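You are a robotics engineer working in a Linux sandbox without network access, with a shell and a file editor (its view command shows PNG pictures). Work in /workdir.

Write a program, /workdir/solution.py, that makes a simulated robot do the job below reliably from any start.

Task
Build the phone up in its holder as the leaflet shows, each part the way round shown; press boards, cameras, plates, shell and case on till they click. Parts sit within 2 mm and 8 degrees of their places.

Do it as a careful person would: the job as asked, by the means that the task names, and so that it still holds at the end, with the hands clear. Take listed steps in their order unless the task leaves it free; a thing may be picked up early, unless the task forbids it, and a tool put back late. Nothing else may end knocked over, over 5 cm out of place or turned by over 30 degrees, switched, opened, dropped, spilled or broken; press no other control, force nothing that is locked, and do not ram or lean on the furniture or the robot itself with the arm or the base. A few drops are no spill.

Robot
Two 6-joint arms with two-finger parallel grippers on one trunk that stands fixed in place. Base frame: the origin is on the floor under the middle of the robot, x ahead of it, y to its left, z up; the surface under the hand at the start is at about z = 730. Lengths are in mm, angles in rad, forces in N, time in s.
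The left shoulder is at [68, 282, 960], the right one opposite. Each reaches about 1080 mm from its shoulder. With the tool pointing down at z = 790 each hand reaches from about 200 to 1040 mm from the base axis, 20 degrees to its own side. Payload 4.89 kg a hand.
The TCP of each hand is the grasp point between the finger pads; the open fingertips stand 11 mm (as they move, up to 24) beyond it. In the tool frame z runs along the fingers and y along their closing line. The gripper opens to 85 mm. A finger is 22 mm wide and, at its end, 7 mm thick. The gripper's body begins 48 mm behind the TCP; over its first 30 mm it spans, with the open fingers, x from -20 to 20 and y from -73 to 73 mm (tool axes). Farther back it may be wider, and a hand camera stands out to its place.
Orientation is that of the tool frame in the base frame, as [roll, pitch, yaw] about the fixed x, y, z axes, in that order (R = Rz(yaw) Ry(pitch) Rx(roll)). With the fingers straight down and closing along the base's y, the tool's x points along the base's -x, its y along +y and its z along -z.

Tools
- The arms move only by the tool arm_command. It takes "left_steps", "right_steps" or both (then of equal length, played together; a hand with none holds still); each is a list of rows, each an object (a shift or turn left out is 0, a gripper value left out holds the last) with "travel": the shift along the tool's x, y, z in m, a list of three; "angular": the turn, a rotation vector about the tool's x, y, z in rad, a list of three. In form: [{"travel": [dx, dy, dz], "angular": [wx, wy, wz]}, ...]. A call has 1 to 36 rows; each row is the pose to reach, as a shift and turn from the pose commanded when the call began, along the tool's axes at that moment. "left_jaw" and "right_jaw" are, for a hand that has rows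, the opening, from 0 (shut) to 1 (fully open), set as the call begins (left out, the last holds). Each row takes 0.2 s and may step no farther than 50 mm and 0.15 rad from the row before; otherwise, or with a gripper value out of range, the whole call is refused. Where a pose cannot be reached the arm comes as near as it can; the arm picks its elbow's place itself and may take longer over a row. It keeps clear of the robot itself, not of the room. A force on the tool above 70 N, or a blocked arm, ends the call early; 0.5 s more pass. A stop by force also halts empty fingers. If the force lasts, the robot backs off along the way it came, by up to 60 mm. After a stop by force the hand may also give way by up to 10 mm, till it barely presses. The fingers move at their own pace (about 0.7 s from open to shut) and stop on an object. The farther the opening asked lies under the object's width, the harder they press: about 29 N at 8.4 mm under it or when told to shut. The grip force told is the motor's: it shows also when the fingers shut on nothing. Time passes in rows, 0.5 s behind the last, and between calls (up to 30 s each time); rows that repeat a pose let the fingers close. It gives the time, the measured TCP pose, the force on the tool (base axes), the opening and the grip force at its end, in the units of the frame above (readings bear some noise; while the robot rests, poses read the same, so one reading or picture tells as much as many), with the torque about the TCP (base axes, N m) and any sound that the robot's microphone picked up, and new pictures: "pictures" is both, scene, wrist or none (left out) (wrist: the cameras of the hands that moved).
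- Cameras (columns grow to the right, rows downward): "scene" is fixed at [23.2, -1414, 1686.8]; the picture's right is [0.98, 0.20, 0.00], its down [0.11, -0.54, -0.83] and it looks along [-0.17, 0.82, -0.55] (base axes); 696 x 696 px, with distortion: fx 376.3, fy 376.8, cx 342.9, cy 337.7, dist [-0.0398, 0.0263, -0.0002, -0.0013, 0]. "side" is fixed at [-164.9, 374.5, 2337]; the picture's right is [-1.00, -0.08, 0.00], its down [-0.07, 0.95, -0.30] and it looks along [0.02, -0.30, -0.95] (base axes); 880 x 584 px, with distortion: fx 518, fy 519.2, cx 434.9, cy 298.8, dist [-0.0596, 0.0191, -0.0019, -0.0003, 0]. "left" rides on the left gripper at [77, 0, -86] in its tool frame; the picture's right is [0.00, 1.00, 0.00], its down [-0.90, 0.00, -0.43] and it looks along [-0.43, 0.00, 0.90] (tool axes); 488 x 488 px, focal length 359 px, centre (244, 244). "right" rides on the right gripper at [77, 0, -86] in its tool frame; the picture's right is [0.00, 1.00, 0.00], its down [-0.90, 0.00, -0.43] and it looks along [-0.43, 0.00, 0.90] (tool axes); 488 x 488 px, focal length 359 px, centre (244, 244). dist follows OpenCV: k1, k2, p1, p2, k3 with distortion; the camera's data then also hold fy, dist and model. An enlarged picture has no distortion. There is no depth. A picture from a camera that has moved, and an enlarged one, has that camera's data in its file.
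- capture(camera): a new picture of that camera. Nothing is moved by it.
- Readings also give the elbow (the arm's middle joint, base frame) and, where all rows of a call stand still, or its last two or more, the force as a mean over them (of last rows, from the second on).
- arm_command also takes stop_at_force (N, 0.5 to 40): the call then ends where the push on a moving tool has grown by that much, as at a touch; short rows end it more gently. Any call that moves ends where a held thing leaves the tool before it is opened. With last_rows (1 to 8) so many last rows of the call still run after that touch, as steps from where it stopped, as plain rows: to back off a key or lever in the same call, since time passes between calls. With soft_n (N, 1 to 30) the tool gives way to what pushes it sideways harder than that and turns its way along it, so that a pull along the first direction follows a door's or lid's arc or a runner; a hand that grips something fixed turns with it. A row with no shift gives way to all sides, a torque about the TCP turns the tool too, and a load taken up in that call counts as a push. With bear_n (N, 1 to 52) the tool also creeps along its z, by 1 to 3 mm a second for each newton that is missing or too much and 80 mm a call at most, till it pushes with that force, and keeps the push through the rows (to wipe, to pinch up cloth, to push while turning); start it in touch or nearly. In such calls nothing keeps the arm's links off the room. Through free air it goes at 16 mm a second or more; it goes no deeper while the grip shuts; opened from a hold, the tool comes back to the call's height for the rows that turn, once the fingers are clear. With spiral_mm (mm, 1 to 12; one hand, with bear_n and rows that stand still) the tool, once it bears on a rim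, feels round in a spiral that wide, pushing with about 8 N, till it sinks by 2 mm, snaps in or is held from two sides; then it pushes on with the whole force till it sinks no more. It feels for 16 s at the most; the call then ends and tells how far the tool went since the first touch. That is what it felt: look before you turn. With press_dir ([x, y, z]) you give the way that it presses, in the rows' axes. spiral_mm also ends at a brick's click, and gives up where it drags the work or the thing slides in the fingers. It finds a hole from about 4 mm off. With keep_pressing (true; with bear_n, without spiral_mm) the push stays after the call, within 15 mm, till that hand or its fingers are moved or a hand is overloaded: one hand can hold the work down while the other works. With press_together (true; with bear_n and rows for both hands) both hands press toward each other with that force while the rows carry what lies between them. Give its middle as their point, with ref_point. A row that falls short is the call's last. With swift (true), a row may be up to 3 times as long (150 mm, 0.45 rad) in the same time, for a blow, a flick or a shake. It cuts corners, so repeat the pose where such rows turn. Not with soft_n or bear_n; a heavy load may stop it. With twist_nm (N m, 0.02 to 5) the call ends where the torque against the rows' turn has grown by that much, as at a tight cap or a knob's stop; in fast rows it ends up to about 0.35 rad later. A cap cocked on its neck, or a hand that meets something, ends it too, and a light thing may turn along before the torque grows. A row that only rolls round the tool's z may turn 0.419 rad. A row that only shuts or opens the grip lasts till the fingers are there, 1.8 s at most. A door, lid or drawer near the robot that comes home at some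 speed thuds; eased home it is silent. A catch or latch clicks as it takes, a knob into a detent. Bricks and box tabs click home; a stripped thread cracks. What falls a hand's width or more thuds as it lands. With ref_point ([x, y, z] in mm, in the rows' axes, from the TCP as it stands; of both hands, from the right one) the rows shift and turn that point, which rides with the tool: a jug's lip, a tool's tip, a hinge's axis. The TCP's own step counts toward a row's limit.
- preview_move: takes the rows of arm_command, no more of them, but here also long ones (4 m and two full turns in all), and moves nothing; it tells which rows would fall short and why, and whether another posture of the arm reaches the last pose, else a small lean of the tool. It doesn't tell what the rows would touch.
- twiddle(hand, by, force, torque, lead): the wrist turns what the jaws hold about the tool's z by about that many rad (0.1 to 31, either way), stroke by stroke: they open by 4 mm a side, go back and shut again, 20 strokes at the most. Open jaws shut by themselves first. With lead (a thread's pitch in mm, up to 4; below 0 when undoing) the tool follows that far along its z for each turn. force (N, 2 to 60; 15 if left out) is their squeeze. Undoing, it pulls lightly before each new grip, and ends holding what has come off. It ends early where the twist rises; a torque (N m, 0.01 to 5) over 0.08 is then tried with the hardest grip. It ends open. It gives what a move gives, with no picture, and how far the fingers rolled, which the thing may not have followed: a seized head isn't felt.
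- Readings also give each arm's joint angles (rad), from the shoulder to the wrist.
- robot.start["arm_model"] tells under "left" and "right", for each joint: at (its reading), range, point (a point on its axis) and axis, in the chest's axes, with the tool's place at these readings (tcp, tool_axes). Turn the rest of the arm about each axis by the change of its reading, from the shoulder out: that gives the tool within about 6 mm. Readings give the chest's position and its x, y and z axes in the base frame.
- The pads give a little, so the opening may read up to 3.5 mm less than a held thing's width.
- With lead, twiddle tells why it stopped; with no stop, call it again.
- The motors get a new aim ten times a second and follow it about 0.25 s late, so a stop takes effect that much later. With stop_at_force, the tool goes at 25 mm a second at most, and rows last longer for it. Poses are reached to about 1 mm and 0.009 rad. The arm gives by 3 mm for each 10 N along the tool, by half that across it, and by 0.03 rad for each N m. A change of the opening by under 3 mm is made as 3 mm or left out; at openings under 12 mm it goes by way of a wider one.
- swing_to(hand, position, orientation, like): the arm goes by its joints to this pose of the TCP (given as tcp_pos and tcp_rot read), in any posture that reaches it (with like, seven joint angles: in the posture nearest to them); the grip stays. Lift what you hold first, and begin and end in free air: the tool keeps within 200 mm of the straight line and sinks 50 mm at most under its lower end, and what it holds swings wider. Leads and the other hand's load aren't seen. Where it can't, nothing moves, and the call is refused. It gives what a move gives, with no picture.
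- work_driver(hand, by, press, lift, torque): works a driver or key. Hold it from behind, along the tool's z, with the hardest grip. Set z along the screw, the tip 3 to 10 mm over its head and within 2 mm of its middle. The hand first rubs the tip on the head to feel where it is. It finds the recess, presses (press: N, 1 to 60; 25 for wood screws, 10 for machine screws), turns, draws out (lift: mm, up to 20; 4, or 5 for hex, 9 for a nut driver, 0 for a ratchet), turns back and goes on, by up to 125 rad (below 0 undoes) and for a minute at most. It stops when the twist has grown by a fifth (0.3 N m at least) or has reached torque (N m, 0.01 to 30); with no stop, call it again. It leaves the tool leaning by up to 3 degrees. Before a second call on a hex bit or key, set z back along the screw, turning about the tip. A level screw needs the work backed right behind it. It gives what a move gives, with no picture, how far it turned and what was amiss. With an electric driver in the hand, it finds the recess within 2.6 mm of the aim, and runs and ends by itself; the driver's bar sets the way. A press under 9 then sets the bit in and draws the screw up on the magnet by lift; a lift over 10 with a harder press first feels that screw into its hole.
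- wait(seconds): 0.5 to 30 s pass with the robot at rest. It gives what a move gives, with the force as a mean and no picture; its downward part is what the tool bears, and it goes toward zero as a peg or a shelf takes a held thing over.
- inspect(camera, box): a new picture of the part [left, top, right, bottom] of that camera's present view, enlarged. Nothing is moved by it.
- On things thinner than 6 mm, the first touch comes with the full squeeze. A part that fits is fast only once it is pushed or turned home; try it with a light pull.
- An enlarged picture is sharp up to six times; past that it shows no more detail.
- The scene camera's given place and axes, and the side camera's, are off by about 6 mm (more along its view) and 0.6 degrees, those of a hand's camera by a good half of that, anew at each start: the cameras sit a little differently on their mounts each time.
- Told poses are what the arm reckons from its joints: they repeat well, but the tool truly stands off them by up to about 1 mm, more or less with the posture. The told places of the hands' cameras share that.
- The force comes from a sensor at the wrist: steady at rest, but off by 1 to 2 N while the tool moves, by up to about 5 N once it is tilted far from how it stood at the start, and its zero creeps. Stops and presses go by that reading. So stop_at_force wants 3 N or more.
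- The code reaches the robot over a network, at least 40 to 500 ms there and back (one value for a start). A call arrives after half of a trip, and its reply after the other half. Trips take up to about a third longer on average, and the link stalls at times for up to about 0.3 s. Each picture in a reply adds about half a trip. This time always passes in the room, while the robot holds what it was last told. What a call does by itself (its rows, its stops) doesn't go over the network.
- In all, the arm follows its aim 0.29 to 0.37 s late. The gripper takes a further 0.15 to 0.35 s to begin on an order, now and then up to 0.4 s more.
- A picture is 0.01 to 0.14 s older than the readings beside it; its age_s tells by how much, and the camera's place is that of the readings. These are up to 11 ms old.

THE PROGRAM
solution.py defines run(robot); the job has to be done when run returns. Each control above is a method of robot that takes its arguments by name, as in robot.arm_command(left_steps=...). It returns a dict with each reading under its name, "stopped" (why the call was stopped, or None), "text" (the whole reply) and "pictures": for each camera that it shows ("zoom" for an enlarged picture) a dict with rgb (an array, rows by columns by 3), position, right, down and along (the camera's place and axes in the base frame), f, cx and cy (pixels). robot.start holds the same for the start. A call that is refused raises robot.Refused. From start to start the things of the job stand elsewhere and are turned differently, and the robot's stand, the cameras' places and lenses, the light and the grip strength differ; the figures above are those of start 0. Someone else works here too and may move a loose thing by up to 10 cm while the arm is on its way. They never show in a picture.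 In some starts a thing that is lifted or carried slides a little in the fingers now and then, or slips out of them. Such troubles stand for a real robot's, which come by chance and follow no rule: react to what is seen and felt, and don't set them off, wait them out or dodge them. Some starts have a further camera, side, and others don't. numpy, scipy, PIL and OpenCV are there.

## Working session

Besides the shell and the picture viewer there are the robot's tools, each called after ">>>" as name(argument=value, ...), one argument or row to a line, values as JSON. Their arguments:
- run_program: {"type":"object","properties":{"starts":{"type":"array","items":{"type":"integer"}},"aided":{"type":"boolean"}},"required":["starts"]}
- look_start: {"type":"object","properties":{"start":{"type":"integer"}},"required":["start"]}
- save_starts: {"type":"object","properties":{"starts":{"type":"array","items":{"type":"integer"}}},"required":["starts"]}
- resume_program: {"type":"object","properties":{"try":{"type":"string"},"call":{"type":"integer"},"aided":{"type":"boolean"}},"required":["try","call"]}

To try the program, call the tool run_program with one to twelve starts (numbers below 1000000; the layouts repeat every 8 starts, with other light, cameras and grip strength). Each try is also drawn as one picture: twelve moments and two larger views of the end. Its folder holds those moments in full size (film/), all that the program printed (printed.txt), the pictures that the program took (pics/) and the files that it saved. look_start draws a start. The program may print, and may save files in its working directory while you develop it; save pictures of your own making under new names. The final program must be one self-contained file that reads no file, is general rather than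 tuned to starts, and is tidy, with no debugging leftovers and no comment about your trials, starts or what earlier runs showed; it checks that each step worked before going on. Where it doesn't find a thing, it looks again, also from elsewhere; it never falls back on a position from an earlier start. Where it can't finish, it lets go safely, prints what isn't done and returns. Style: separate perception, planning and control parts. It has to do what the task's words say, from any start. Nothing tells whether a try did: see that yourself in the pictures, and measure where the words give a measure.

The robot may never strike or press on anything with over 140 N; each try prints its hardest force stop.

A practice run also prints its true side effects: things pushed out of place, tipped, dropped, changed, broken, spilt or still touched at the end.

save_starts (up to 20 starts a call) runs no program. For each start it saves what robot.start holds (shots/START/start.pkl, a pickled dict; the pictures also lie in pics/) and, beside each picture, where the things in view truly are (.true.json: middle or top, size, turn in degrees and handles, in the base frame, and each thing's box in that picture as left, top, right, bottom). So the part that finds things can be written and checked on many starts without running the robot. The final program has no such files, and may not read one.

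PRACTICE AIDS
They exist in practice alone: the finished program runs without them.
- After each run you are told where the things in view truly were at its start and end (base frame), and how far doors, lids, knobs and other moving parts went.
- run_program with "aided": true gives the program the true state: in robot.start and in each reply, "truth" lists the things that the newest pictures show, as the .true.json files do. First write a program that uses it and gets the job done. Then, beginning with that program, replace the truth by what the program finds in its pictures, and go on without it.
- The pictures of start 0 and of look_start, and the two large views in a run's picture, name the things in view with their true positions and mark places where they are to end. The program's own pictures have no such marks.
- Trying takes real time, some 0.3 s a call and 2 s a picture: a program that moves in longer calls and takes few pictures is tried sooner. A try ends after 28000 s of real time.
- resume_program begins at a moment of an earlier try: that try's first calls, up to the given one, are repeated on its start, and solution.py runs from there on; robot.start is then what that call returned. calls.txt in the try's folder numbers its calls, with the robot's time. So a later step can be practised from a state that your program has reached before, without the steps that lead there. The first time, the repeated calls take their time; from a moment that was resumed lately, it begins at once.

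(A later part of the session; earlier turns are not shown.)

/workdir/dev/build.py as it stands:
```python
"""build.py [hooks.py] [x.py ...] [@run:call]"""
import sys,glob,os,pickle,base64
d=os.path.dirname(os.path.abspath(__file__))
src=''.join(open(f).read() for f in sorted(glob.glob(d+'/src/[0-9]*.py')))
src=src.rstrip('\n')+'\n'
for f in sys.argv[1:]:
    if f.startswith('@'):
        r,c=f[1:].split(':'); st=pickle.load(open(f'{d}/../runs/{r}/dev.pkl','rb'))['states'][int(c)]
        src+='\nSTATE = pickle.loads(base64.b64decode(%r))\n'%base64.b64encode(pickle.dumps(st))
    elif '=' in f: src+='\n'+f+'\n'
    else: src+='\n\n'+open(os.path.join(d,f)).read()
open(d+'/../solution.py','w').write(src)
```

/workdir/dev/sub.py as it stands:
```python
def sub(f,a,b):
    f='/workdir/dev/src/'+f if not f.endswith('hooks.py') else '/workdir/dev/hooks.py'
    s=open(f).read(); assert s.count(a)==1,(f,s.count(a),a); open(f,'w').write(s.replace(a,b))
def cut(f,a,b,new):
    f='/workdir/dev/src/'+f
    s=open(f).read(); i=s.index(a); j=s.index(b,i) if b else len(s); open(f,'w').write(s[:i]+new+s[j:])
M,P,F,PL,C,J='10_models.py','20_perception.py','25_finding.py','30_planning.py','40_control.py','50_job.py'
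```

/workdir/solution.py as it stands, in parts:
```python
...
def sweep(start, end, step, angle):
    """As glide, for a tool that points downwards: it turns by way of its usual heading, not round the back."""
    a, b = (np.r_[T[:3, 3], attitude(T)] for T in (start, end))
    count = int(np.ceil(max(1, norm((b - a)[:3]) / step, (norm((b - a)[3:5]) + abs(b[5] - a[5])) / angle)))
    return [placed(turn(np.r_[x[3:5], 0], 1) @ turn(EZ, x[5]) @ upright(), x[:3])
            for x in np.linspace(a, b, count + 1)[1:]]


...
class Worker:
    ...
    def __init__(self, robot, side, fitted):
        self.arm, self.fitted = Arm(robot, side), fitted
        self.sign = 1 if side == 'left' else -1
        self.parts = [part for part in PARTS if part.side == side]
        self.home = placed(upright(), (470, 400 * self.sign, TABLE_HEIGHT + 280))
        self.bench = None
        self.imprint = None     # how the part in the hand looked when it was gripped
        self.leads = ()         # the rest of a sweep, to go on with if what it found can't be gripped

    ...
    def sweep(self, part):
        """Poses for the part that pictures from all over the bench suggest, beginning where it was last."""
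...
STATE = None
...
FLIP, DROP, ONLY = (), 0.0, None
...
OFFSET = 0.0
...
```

>>> run_program(
  starts=[10,11,12,13],
  aided=true,
)

```text
start 10: the program ran to its end; ended at 636 s after 402 calls; force stops 0; side effects: none; picture: runs/046_start10/film.png
truly, at the start (base frame, mm): vibration motor middle [440.0, 140.0, 743.0], turned -90.0 degrees; earpiece middle [585.0, 151.0, 736.0], turned -110.0 degrees; loudspeaker middle [480.0, 189.0, 736.0], turned -81.0 degrees; lithium battery middle [630.0, -165.0, 743.0], turned -90.0 degrees; sim carrier middle [634.0, -238.0, 737.0], turned -104.0 degrees; main board middle [549.0, 197.0, 740.0], turned -84.0 degrees; board shield middle [620.0, 195.0, 741.0], turned -90.0 degrees; large camera middle [440.0, 195.0, 744.0], turned -90.0 degrees; small camera middle [530.0, 140.0, 743.0], turned -90.0 degrees; charging board middle [620.0, 140.0, 742.0], turned -90.0 degrees; antenna plate middle [549.0, 255.0, 741.0], turned -90.0 degrees; rear shell middle [440.0, -200.0, 743.0], turned -90.0 degrees; bumper case middle [535.0, -200.0, 745.0], turned -90.0 degrees; precision driver middle [626.0, 351.0, 795.0], turned -90.0 degrees; precision driver middle [662.0, 351.0, 795.0], turned -90.0 degrees; precision driver middle [626.0, 387.0, 795.0], turned -90.0 degrees
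truly, at the end (base frame, mm): vibration motor middle [598.0, 30.0, 756.0], turned -89.0 degrees; earpiece middle [585.0, 151.0, 736.0], turned -110.0 degrees; loudspeaker middle [480.0, 189.0, 736.0], turned -81.0 degrees; lithium battery middle [630.0, -165.0, 743.0], turned -90.0 degrees; sim carrier middle [634.0, -238.0, 737.0], turned -104.0 degrees; main board middle [573.0, 39.0, 757.0], turned -89.0 degrees; board shield middle [620.0, 195.0, 741.0], turned -90.0 degrees; large camera middle [599.0, 54.0, 757.0], turned -91.0 degrees; small camera middle [599.0, 40.0, 756.0], turned -180.0 degrees; charging board middle [620.0, 140.0, 742.0], turned -90.0 degrees; antenna plate middle [549.0, 255.0, 741.0], turned -90.0 degrees; rear shell middle [440.0, -200.0, 743.0], turned -90.0 degrees; bumper case middle [535.0, -200.0, 745.0], turned -90.0 degrees; precision driver middle [626.0, 387.0, 795.0], turned -90.0 degrees; precision driver middle [626.0, 423.0, 795.0], turned -90.0 degrees; precision driver middle [626.0, 351.0, 795.0], turned -90.0 degrees
                                                                                                                                                                                                                                                                                                                                                                                                                                                                                                                                                                                                                                                                                                                                                                                                                                                                                                                                                                                                                                                                                                                                                                                                                                                                                                                                                                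                                                                                                                                                                                                                                                                                                                                                                                                                                                                                                                                                                                                                                                                                                                                                                                                                                                                                                                                                                                                                                                                                                                                                                                                                                  .

start 11: the program ran to its end; ended at 1136 s after 608 calls; force stops 0; side effects: none; picture: runs/046_start11/film.png
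truly, at the start (base frame, mm): earpiece middle [620.0, 255.0, 743.0], turned -90.0 degrees; loudspeaker middle [434.0, 238.0, 736.0], turned -90.0 degrees; lithium battery middle [630.0, -165.0, 743.0], turned -90.0 degrees; sim carrier middle [632.0, -238.0, 737.0], turned -99.0 degrees; main board middle [530.0, 195.0, 741.0], turned -90.0 degrees; board shield middle [619.0, 206.0, 740.0], turned -86.0 degrees; large camera middle [440.0, 195.0, 744.0], turned -90.0 degrees; small camera middle [530.0, 140.0, 743.0], turned -90.0 degrees; charging board middle [579.0, 166.0, 735.0], turned -93.0 degrees; antenna plate middle [565.0, 255.0, 738.0], turned -90.0 degrees; rear shell middle [440.0, -200.0, 743.0], turned -90.0 degrees; bumper case middle [535.0, -200.0, 745.0], turned -90.0 degrees; precision driver middle [662.0, 351.0, 795.0], turned -90.0 degrees; precision driver middle [626.0, 351.0, 795.0], turned -90.0 degrees; precision driver middle [662.0, 387.0, 795.0], turned -90.0 degrees; precision driver middle [626.0, 387.0, 795.0], turned -90.0 degrees
truly, at the end (base frame, mm): vibration motor middle [599.0, 30.0, 756.0], turned 91.0 degrees; earpiece middle [620.0, 255.0, 743.0], turned -90.0 degrees; loudspeaker middle [434.0, 238.0, 736.0], turned -90.0 degrees; lithium battery middle [630.0, -165.0, 743.0], turned -90.0 degrees; sim carrier middle [632.0, -238.0, 737.0], turned -99.0 degrees; main board middle [573.0, 39.0, 757.0], turned -90.0 degrees; board shield middle [619.0, 206.0, 740.0], turned -86.0 degrees; large camera middle [599.0, 54.0, 757.0], turned -88.0 degrees; small camera middle [599.0, 40.0, 756.0], turned 178.0 degrees; charging board middle [579.0, 166.0, 735.0], turned -93.0 degrees; antenna plate middle [565.0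, 255.0, 738.0], turned -90.0 degrees; rear shell middle [440.0, -200.0, 743.0], turned -90.0 degrees; bumper case middle [535.0, -200.0, 745.0], turned -90.0 degrees; precision driver middle [626.0, 387.0, 795.0], turned -90.0 degrees; precision driver middle [626.0, 423.0, 795.0], turned -90.0 degrees; precision driver middle [626.0, 351.0, 795.0], turned -90.0 degrees
                                                                                                                                                                                                                                                                                                                                                                                                                                                                                                                                                                                                                                                                                                                                                                                                                                                                                                                                                                                                                                                                                                                                                                                                                                                                                                                                                                                                                                                                                                                                                                                                                                                                                                                                                                                                                                                                                                                                                                                                                                                                                                          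                                                                                                                                                                                                                                                                                                                                                                                                                                                                                        .

start 12: the program ran to its end; ended at 1410 s after 701 calls; force stops 0; side effects: wp camera is still touched; picture: runs/046_start12/film.png
truly, at the start (base frame, mm): earpiece middle [595.0, 258.0, 736.0], turned -86.0 degrees; loudspeaker middle [461.0, 239.0, 736.0], turned -93.0 degrees; lithium battery middle [630.0, -165.0, 743.0], turned -90.0 degrees; sim carrier middle [620.0, -251.0, 740.0], turned -85.0 degrees; main board middle [530.0, 195.0, 741.0], turned -90.0 degrees; board shield middle [616.0, 217.0, 738.0], turned -79.0 degrees; small camera middle [617.0, 141.0, 743.0], turned -95.0 degrees; charging board middle [581.0, 160.0, 735.0], turned -64.0 degrees; antenna plate middle [531.0, 239.0, 738.0], turned -100.0 degrees; rear shell middle [440.0, -200.0, 743.0], turned -90.0 degrees; bumper case middle [535.0, -200.0, 745.0], turned -90.0 degrees; precision driver middle [662.0, 351.0, 795.0], turned -90.0 degrees; precision driver middle [626.0, 351.0, 795.0], turned -90.0 degrees; precision driver middle [662.0, 387.0, 795.0], turned -90.0 degrees; precision driver middle [626.0, 387.0, 795.0], turned -90.0 degrees; precision driver middle [662.0, 423.0, 795.0], turned -90.0 degrees
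truly, at the end (base frame, mm): earpiece middle [595.0, 258.0, 736.0], turned -86.0 degrees; loudspeaker middle [461.0, 239.0, 736.0], turned -93.0 degrees; lithium battery middle [630.0, -165.0, 743.0], turned -90.0 degrees; sim carrier middle [620.0, -251.0, 740.0], turned -85.0 degrees; main board middle [573.0, 39.0, 757.0], turned -90.0 degrees; board shield middle [616.0, 217.0, 738.0], turned -79.0 degrees; large camera middle [441.0, 140.0, 747.0], turned -90.0 degrees; small camera middle [489.0, 128.0, 738.0], turned -150.0 degrees; charging board middle [581.0, 160.0, 735.0], turned -64.0 degrees; antenna plate middle [531.0, 239.0, 738.0], turned -100.0 degrees; rear shell middle [440.0, -200.0, 743.0], turned -90.0 degrees; bumper case middle [535.0, -200.0, 745.0], turned -90.0 degrees; phone chassis middle [580.0, 0.0, 755.0], turned -90.0 degrees; spare bit middle [548.0, 343.0, 748.0], turned -90.0 degrees; spare bit middle [548.0, 368.0, 748.0], turned -90.0 degrees; bit ring middle [435.0, 405.0, 741.0], turned -90.0 degrees
                                                                                                                                                                                                                                                                                                                                                                                                                                                                                                                                                                                                                                                                                                                                                                                                                                                                                                                                                                                                                                                                                                                                                                                                                                                                                                                                                                                        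                                                                                                                                                                                                                                                                                                                                                                                                                                                                                                                                                                                                                                                                                                                                                                                                                                                                                                                                                                                                                                                                                                                                                                                                          .

start 13: the program ran to its end; ended at 1168 s after 701 calls; force stops 0; side effects: none; picture: runs/046_start13/film.png
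truly, at the start (base frame, mm): earpiece middle [607.0, 250.0, 738.0], turned -61.0 degrees; loudspeaker middle [475.0, 192.0, 736.0], turned -97.0 degrees; lithium battery middle [630.0, -165.0, 743.0], turned -90.0 degrees; sim carrier middle [630.0, -250.0, 741.0], turned -90.0 degrees; main board middle [530.0, 177.0, 739.0], turned -91.0 degrees; board shield middle [620.0, 179.0, 738.0], turned -94.0 degrees; large camera middle [440.0, 195.0, 744.0], turned -90.0 degrees; small camera middle [530.0, 140.0, 743.0], turned -90.0 degrees; charging board middle [620.0, 140.0, 742.0], turned -90.0 degrees; antenna plate middle [530.0, 255.0, 741.0], turned -90.0 degrees; rear shell middle [440.0, -200.0, 743.0], turned -90.0 degrees; bumper case middle [535.0, -200.0, 745.0], turned -90.0 degrees; precision driver middle [626.0, 351.0, 795.0], turned -90.0 degrees; precision driver middle [626.0, 387.0, 795.0], turned -90.0 degrees; precision driver middle [662.0, 351.0, 795.0], turned -90.0 degrees; precision driver middle [662.0, 387.0, 795.0], turned -90.0 degrees
truly, at the end (base frame, mm): vibration motor middle [441.0, 195.0, 744.0], turned 29.0 degrees; earpiece middle [607.0, 250.0, 738.0], turned -61.0 degrees; loudspeaker middle [475.0, 192.0, 736.0], turned -97.0 degrees; lithium battery middle [630.0, -165.0, 743.0], turned -90.0 degrees; sim carrier middle [630.0, -250.0, 741.0], turned -90.0 degrees; main board middle [573.0, 39.0, 757.0], turned -90.0 degrees; board shield middle [620.0, 179.0, 738.0], turned -94.0 degrees; large camera middle [599.0, 54.0, 757.0], turned 0.0 degrees; small camera middle [599.0, 40.0, 756.0], turned 0.0 degrees; charging board middle [620.0, 140.0, 742.0], turned -90.0 degrees; antenna plate middle [530.0,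 255.0, 741.0], turned -90.0 degrees; rear shell middle [440.0, -200.0, 743.0], turned -90.0 degrees; bumper case middle [535.0, -200.0, 745.0], turned -90.0 degrees; bit ring middle [435.0, 405.0, 741.0], turned -90.0 degrees; spare bit middle [548.0, 392.0, 748.0], turned -90.0 degrees; phone chassis middle [580.0, 0.0, 755.0], turned -90.0 degrees
                                                                                                                                                                                                                                                                                                                                                                                                                                                                                                                                                                                                                                                                                                                                                                                                                                                                                                                                                                                                                                                                                                                                                                                                                                                                                                                                                                                                                                                                                                                                                                                                                                                                                                                                                                                                                                                                                                                                                                                                                                                                                                                               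                                                                                                                                                                                                                                                                                                                                                                                                                                                                   .
```

```bash
cd /workdir/dev; for s in 10 11 12 13; do echo "--- $s"; grep "^== \|Trying\|tumbled" ../runs/046_start$s/printed.txt | cut -c1-110 | uniq -c; done; echo; awk '/== large camera/{c++} c>=1' ../runs/046_start12/printed.txt | grep -v "tcp-aim\|out of reach" | cut -c1-110 | tail -22; echo; awk '/== vibration/{c++} c>=1' ../runs/046_start13/printed.txt | grep -v "tcp-aim\|out of reach" | cut -c1-110 | head -40
```

```text
--- 10
      1 == tumble large camera
      1 -- tumbled large camera up [-1. -0. -0.] {'size': [14.0, 14.0, 7.0]}
      1 == tumble small camera
      1 -- tumbled small camera up [-1. -0. -0.] {'size': [10.0, 10.0, 7.0]}
      1 == tumble vibration motor
      1 -- tumbled vibration motor up [-1. -0. -0.] {'size': [7.0, 14.0, 6.0]}
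      1 == main board (call 120, cpu 22)
      1 == large camera (call 178, cpu 35)
      1 == small camera (call 279, cpu 70)
      1 == vibration motor (call 340, cpu 79)
--- 11
      1 == tumble large camera
      1 -- tumbled large camera up [-1. -0. -0.] {'size': [14.0, 14.0, 7.0]}
      1 == tumble small camera
      1 -- tumbled small camera up [-1. -0. -0.] {'size': [10.0, 10.0, 7.0]}
      1 == tumble vibration motor
      1 -- tumbled vibration motor up [-0. -0. -1.] {'size': [7.0, 14.0, 6.0]}
      1 == main board (call 146, cpu 29)
      1 == large camera (call 179, cpu 41)
      1 == small camera (call 300, cpu 89)
      1 Trying again: the small camera no longer lies where it was.
      1 == vibration motor (call 385, cpu 108)
      2 Trying again: the vibration motor no longer lies where it was.
--- 12
      1 == tumble large camera
      1 -- tumbled large camera up [-1. -0. -0.] {'size': [14.0, 14.0, 7.0]}
      1 == tumble small camera
      1 -- tumbled small camera up [-1. -0. -0.] {'size': [10.0, 10.0, 7.0]}
      1 == tumble vibration motor
      1 -- tumbled vibration motor up [-1. -0. -0.] {'size': [7.0, 14.0, 6.0]}
      1 == main board (call 124, cpu 24)
      1 == large camera (call 157, cpu 33)
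      4 Trying again: the fingers did not close on the large camera.
      1 Trying again: the large camera slipped out of the fingers.
--- 13
      1 == tumble large camera
      1 -- tumbled large camera up [-1. -0. -0.] {'size': [14.0, 14.0, 7.0]}
      1 == tumble small camera
      1 -- tumbled small camera up [-1. -0. -0.] {'size': [10.0, 10.0, 7.0]}
      1 == tumble vibration motor
      1 -- tumbled vibration motor up [-1. -0. -0.] {'size': [7.0, 14.0, 6.0]}
      1 == main board (call 123, cpu 23)
      1 == large camera (call 178, cpu 36)
      1 Trying again: the left arm was stopped in row 23 (left hand): the held thing left the tool.
      1 == small camera (call 348, cpu 94)
      1 == vibration motor (call 444, cpu 113)
      1 Trying again: the fingers did not close on the vibration motor.
      1 Trying again: the vibration motor no longer lies where it was.
      1 Trying again: the fingers did not close on the vibration motor.
      1 Trying again: the vibration motor no longer lies where it was.
      1 Trying again: the left arm was stopped in row 16 (left hand): the held thing left the tool.

    arm.set_jaw(width + RELEASE)
    ~~~~~~~~~~~^^^^^^^^^^^^^^^^^
  File "solution.py", line 1469, in set_jaw
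    self.go(self.aim, jaw=opening, rest=4)
    ~~~~~~~^^^^^^^^^^^^^^^^^^^^^^^^^^^^^^^
  File "solution.py", line 2061, in g
    r = f(*a, **k); after(r, *a, **k); return r
  File "solution.py", line 1466, in go
    return self.play(poses[1:] + poses[-1:] * rest, **options)
           ~~~~~~~~~^^^^^^^^^^^^^^^^^^^^^^^^^^^^^^^^^^^^^^^^^^
  File "solution.py", line 2200, in play
    return _play(arm, poses, jaw, **o)
  File "solution.py", line 1454, in play
    self.read(self.robot.arm_command(**options))
              ~~~~~~~~~~~~~~~~~~~~~~^^^^^^^^^^^
  File "solution.py", line 2045, in g
    if s.n > CAP: raise RuntimeError('cap')
                  ^^^^^^^^^^^^^^^^^^^^^^^^^
RuntimeError: cap

end call 701 cpu 257
                                                                                                              

== vibration motor (call 444, cpu 113)
 #451 measure 0.77/0.00/0.74 [-101.5  132.7  -11.3] [ 134.6 -119.5   -0. ]
 plan -3.1 w 13.4 pinch 0 slack 2.5 at [ 0.  -0.1  4. ] pick 7/0 -> [-139.  195.   -5.] 0/0
 #455 follow 0.75/0.77 [-0.05 -0.27 -0.04] [-0.2 -0.1 -0.2] open 18.8
 #460 gripped 0.82/0.63 [ 0.31 -0.14  0.18] [ 0.1  0.2 -0.1] open 13.7
 #463 in_hand 0.96  open 13.7
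  drop 0.0 left 0.1 [-0.2 -0.1 -0.1] [ 0.07 -0.28 -0.09]
 #474 measure 0.82/0.00/0.84 [-139.2  194.8   -5.3] [ 127.4 -127.2   -0. ]
 plan 1.7 w 13.4 pinch 0 slack 2.5 at [ 0.  -1.5  4.3] pick 0/-40 -> [-136.  195.   -6.] 0/50
 #477 follow 0.94/0.83 [-0.01 -0.13 -0.13] [ 2.6 -0.1  0.1] open 18.4
 #482 gripped 0.87/0.92 [-0.   -0.17 -0.2 ] [ 3.9  0.2 -0.1] open 13.7
 #485 in_hand 0.96  open 13.7
  drop 0.0 left -0.1 [ 4.   1.2 -1.5] [-0.01 -0.11  0.01]
 #496 measure 0.95/0.00/0.89 [-141.5  194.5   -6.5] [-74.1  74.  -66.3]
 plan 5.3 w 13.4 pinch 0 slack 2.5 at [0.  1.4 3. ] pick -0/46 -> [-139.  140.  -10.] 90/-50
 #501 follow 0.46/0.81 [-0.12 -0.28 -0.3 ] [-2.   0.1  0. ] open 18.8
 #506 gripped 0.70/0.32 [0.01 0.38 0.74] [ 3. -0.  0.] open 13.7
 #510 in_hand 0.90 SLID [-1.61 -0.08  2.3 ] 0.5 open 13.7
  drop 0.0 left -0.5 [1.5 0.4 1.4] [-0.45  0.24 -0.44]
 #521 measure 0.86/0.00/0.85 [-140.9  136.2   -9.9] [ 88.4  18.9 -19.4]
 plan 2.3 w 5.0 pinch 0 slack 2.5 at [3.9 3.5 2.5] pick -0/-1 -> [-136.  140.   -6.] -90/-25
 #524 follow 0.55/0.86 [1.   0.49 0.34] [-0.1  0.5 -0.1] open 10.1
Trying again: the fingers did not close on the vibration motor.
 #538 measure 0.78/0.00/0.75 [-139.3  130.4  -13.2] [-97.1   0.2   0. ]
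 plan -1.4 w 13.4 pinch 0 slack 1.7 at [0.  0.4 2.3] pick 90/7 -> [-142.  195.   -6.] 0/0
 #541 follow 0.27/0.64 [ 0.07 -0.06  0.12] [1.9 0.2 0.1] open 16.3
Trying again: the vibration motor no longer lies where it was.
 #550 measure 0.82/0.00/0.75 [-139.3  130.7  -13.4] [-96.6   0.2   0.2]
 plan -1.4 w 13.4 pinch 0 slack 1.7 at [0.  0.4 2.8] pick -90/-7 -> [-136.  195.   -6.] 0/0
 #553 follow 0.61/0.61 [0.01 0.01 0.29] [-0.3  0.6 -0.1] open 17.3
 #558 gripped 0.54/0.51 [-0.24 -0.02 -0.27] [-1.4  0.5 -0.1] open 13.7
 #561 in_hand 0.85 SLID [-0.65  0.55  1.22] 9.8 open 13.7
  drop 0.0 left -0.3 [-0.4 -0.2 -0.1] [ 0.01  0.25 -0.74]
 #572 measure 0.93/0.00/0.89 [-141.9  194.6   -5.9] [73.8 75.  65.9]
 plan 10.6 w 13.4 pinch 0 slack 2.5 at [ 0.  -1.4  3. ] pick 0/47 -> [-139.  140.  -10.] 90/-50
 #575 follow 0.50/0.58 [-0.21 -0.03  0.03] [-1.5  1.2  1. ] open 18.1
 #580 gripped 0.73/0.31 [ 0.34 -0.25  0.47] [-3.3  0.2 -0.1] open 13.7
 #584 in_hand 0.86 SLID [-2.06 -0.41  3.29] 6.7 open 13.7
  drop 0.0 left -0.4 [ 1.4  0.1 -0.3] [ 0.19 -0.64 -0.39]
 #595 measure 0.85/0.00/0.84 [-140.1  131.5  -10. ] [ -24.5 -114.6 -113.6]
```

```bash
cd /workdir && python3 dev/build.py && grep -c "def experiment\|STATE = pickle\|FLIP=\|DROP=\|OFFSET=\|Spy" solution.py; python3 dev/t_unused.py; awk 'length>120' solution.py | wc -l; grep -n "open(\|pickle\|truth" solution.py; python3 -c "import solution" && cp solution.py dev/final_047.py && cp -r dev/src dev/src_047 && grep -n "def sweep" -A52 solution.py
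```

```text
0
undefined set()
lines 2032 >120: 0 >130: []
0
1384:def sweep(start, end, step, angle):
1385-    """As glide, for a tool that points downwards: it turns by way of its usual heading, not round the back."""
1386-    a, b = (np.r_[T[:3, 3], attitude(T)] for T in (start, end))
1387-    count = int(np.ceil(max(1, norm((b - a)[:3]) / step, (norm((b - a)[3:5]) + abs(b[5] - a[5])) / angle)))
1388-    return [placed(turn(np.r_[x[3:5], 0], 1) @ turn(EZ, x[5]) @ upright(), x[:3])
1389-            for x in np.linspace(a, b, count + 1)[1:]]
1390-
1391-
1392-def nearest_on_path(poses, T):
1393-    """The pose on the path through these poses that lies nearest to T."""
1394-    dense = poses[:1] + [P for A, B in zip(poses, poses[1:]) for P in glide(A, B, 0.1, 0.002)]
1395-    return min(dense, key=lambda P: norm(P[:3, 3] - T[:3, 3]) + 20 * angle_between(P, T))
1396-
1397-
1398-class Arm:
1399-    """One arm with its gripper and camera."""
1400-
1401-    def __init__(self, robot, side):
1402-        self.robot, self.side = robot, side
1403-        self.mount = np.eye(4)          # how the camera sits off its nominal pose
1404-        self.stretch = np.zeros(3)      # how the fingertips sit off theirs, as that camera sees it
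1405-        self.load = np.zeros((0, 3))    # corners of what the hand holds, in the tool's frame
1406-        self.narrowest = 0.0            # the opening under which it has lost that
1407-        self.clicks = 0
1408-        self.reach = {}                 # which steep or near poses the arm can take
1409-        self.posture = list(robot.start[side + '_joint angles'])
1410-        self.read(robot.start)
1411-        self.aim = self.tcp
1412-        picture = robot.start['pictures'][side]
1413-        self.camera = inv(self.tcp) @ told_pose(picture)
1414-        self.focal, self.pixels = picture['f'], len(picture['rgb'])
1415-
1416-    def read(self, reply):
1417-        rotation = Rotation.from_euler('xyz', reply[self.side + '_tcp_rot']).as_matrix()
1418-        self.tcp = pose(reply[self.side + '_tcp_pos'], rotation)
1419-        self.opening = float(reply[self.side + '_opening'])
1420-        self.time, self.stopped = reply['time'], reply['stopped']
1421-        self.clicks += sum(line.startswith('heard') and ('snap' in line or 'click' in line)
1422-                           for line in reply['text'].splitlines())
1423-
1424-    def holding(self):
1425-        return self.opening > self.narrowest
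1426-
1427-    def tips(self, opening):
1428-        """The tip frame in the tool's frame."""
1429-        return shift(*(self.stretch + finger_length(opening) * EZ))
1430-
1431-    def rows(self, poses):
1432-        steps = (untwist(inv(self.aim) @ T) for T in poses)
1433-        return {self.side + '_steps': [dict(travel=(x[:3] / 1000).tolist(), angular=x[3:].tolist()) for x in steps]}
1434-
1435-    def reachable(self, tips):
1436-        """Whether the arm can bring the fingertips to that pose, with some lean to spare."""
--
1740:    def sweep(self, part):
1741-        """Poses for the part that pictures from all over the bench suggest, beginning where it was last."""
1742-        bench = self.bench
1743-        centre = bench.loose.get(part, bench.stand(part))[:3, 3]
1744-        spots = [apply(bench.chassis, (x, y * self.sign, TRAY + 4)) for x in (-140, 40) for y in (-60, 90, 240)]
1745-        spots = [np.r_[centre[:2], bench.height(TRAY + 4)], apply(bench.chassis, (0, 0, FLOOR + 4))] + spots
1746-        for yaw, enough in ((0, 0.85), (40 * self.sign, 0.7)):
1747-            for spot in sorted(spots, key=lambda spot: norm(spot[:2] - centre[:2])):
1748-                try:
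1749-                    view = self.view(spot, yaw, 25, 340, 115)
1750-                except OutOfReach:
1751-                    continue
1752-                view.confine(apply(bench.chassis, box_corners(*((x, y, MAT) for x, y in WORK_AREA))))
1753-                for other in bench.loose.keys() - {part}:
1754-                    self.mask(view, bench.loose[other] @ part_solids(other))
1755-                if spot[2] < bench.height(0):
1756-                    self.mask(view, bench.blocks(HOLDER_BLOCKS + CHASSIS_BLOCKS))
1757-                if part.tumbles and not yaw:    # from afar, a bare pedestal looks much like a small dark part
1758-                    self.mask(view, [bench.pedestal(other) for other in self.parts if other is not part])
1759-                sightings = search(part, view, spot[2], upsets=16 if part.tumbles else 4)
1760-                sightings = [seen for seen in sightings if bench.in_bounds(seen.pose[:3, 3])]
1761-                yield from (seen.pose for seen in sightings[:3] if seen.score() > enough)
1762-
1763-    def locate(self, part):
1764-        """The part's pose: the first that close views leave in no doubt, or else the likeliest."""
1765-        bench, tried, likeliest, certainty = self.bench, [], None, 0.5
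1766-        last = bench.loose.get(part, bench.chassis)
1767-        self.leads = chain(self.leads, self.sweep(part))
1768-        for guess in chain([last] if part in bench.loose else [], self.leads):
1769-            if any(bench.is_at(guess, other, 3, 9, 15) for other in tried):
1770-                continue
1771-            tried.append(guess)
1772-            score, T = self.examine(part, guess)
1773-            belief = score - bench.doubt(part, T) - 0.1 * (not face_up(T))
1774-            if score > PLAUSIBLE and belief > certainty:
1775-                likeliest, certainty = T, belief
1776-            if certainty >= max(CERTAIN - 0.012 * (len(tried) - 1), 0.6):
1777-                break
1778-        if likeliest is None:
1779-            raise Lost(f'the {part.name} is not to be found')
1780-        bench.sighted.append((part, likeliest))
1781-        bench.loose[part] = best_way_round(part, likeliest, last)
1782-        return bench.loose[part]
1783-
1784-    # ---- Handling a part ----
1785-
1786-    def pick(self, part, T, grasp):
1787-        """Grips the part; gives its pose in the tool's frame."""
1788-        arm, shape = self.arm, SHAPES[part.name]
1789-        tool = grasp.tips @ inv(arm.tips(grasp.width))
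1790-        rise = shape.size.max() * np.sin(tilt(inv(levelled(T)) @ T)) / 2 + 14
1791-        self.travel(shift(*(rise * grasp.way)) @ T @ tool, grasp.width + 2 * grasp.slack)
1792-        arm.trim(grasp.way)
```

```bash
cd /workdir/dev && cat > /tmp/e.py <<'E'
from sub import *
sub(J,"def sweep(self, part):","def scour(self, part):")
sub(J,"self.sweep(part)","self.scour(part)")
sub(J,"# the rest of a sweep, to go on with","# the rest of a search, to go on with")
E
PYTHONPATH=. python3 /tmp/e.py && cd .. && python3 dev/build.py && grep -c "def experiment\|STATE = pickle\|FLIP=\|DROP=\|OFFSET=\|Spy" solution.py; python3 dev/t_unused.py; python3 -c "import solution" && cp solution.py dev/final_047.py && rm -r dev/src_047 && cp -r dev/src dev/src_047 && echo ok
```

```text
0
undefined set()
lines 2032 >120: 0 >130: []
ok
```

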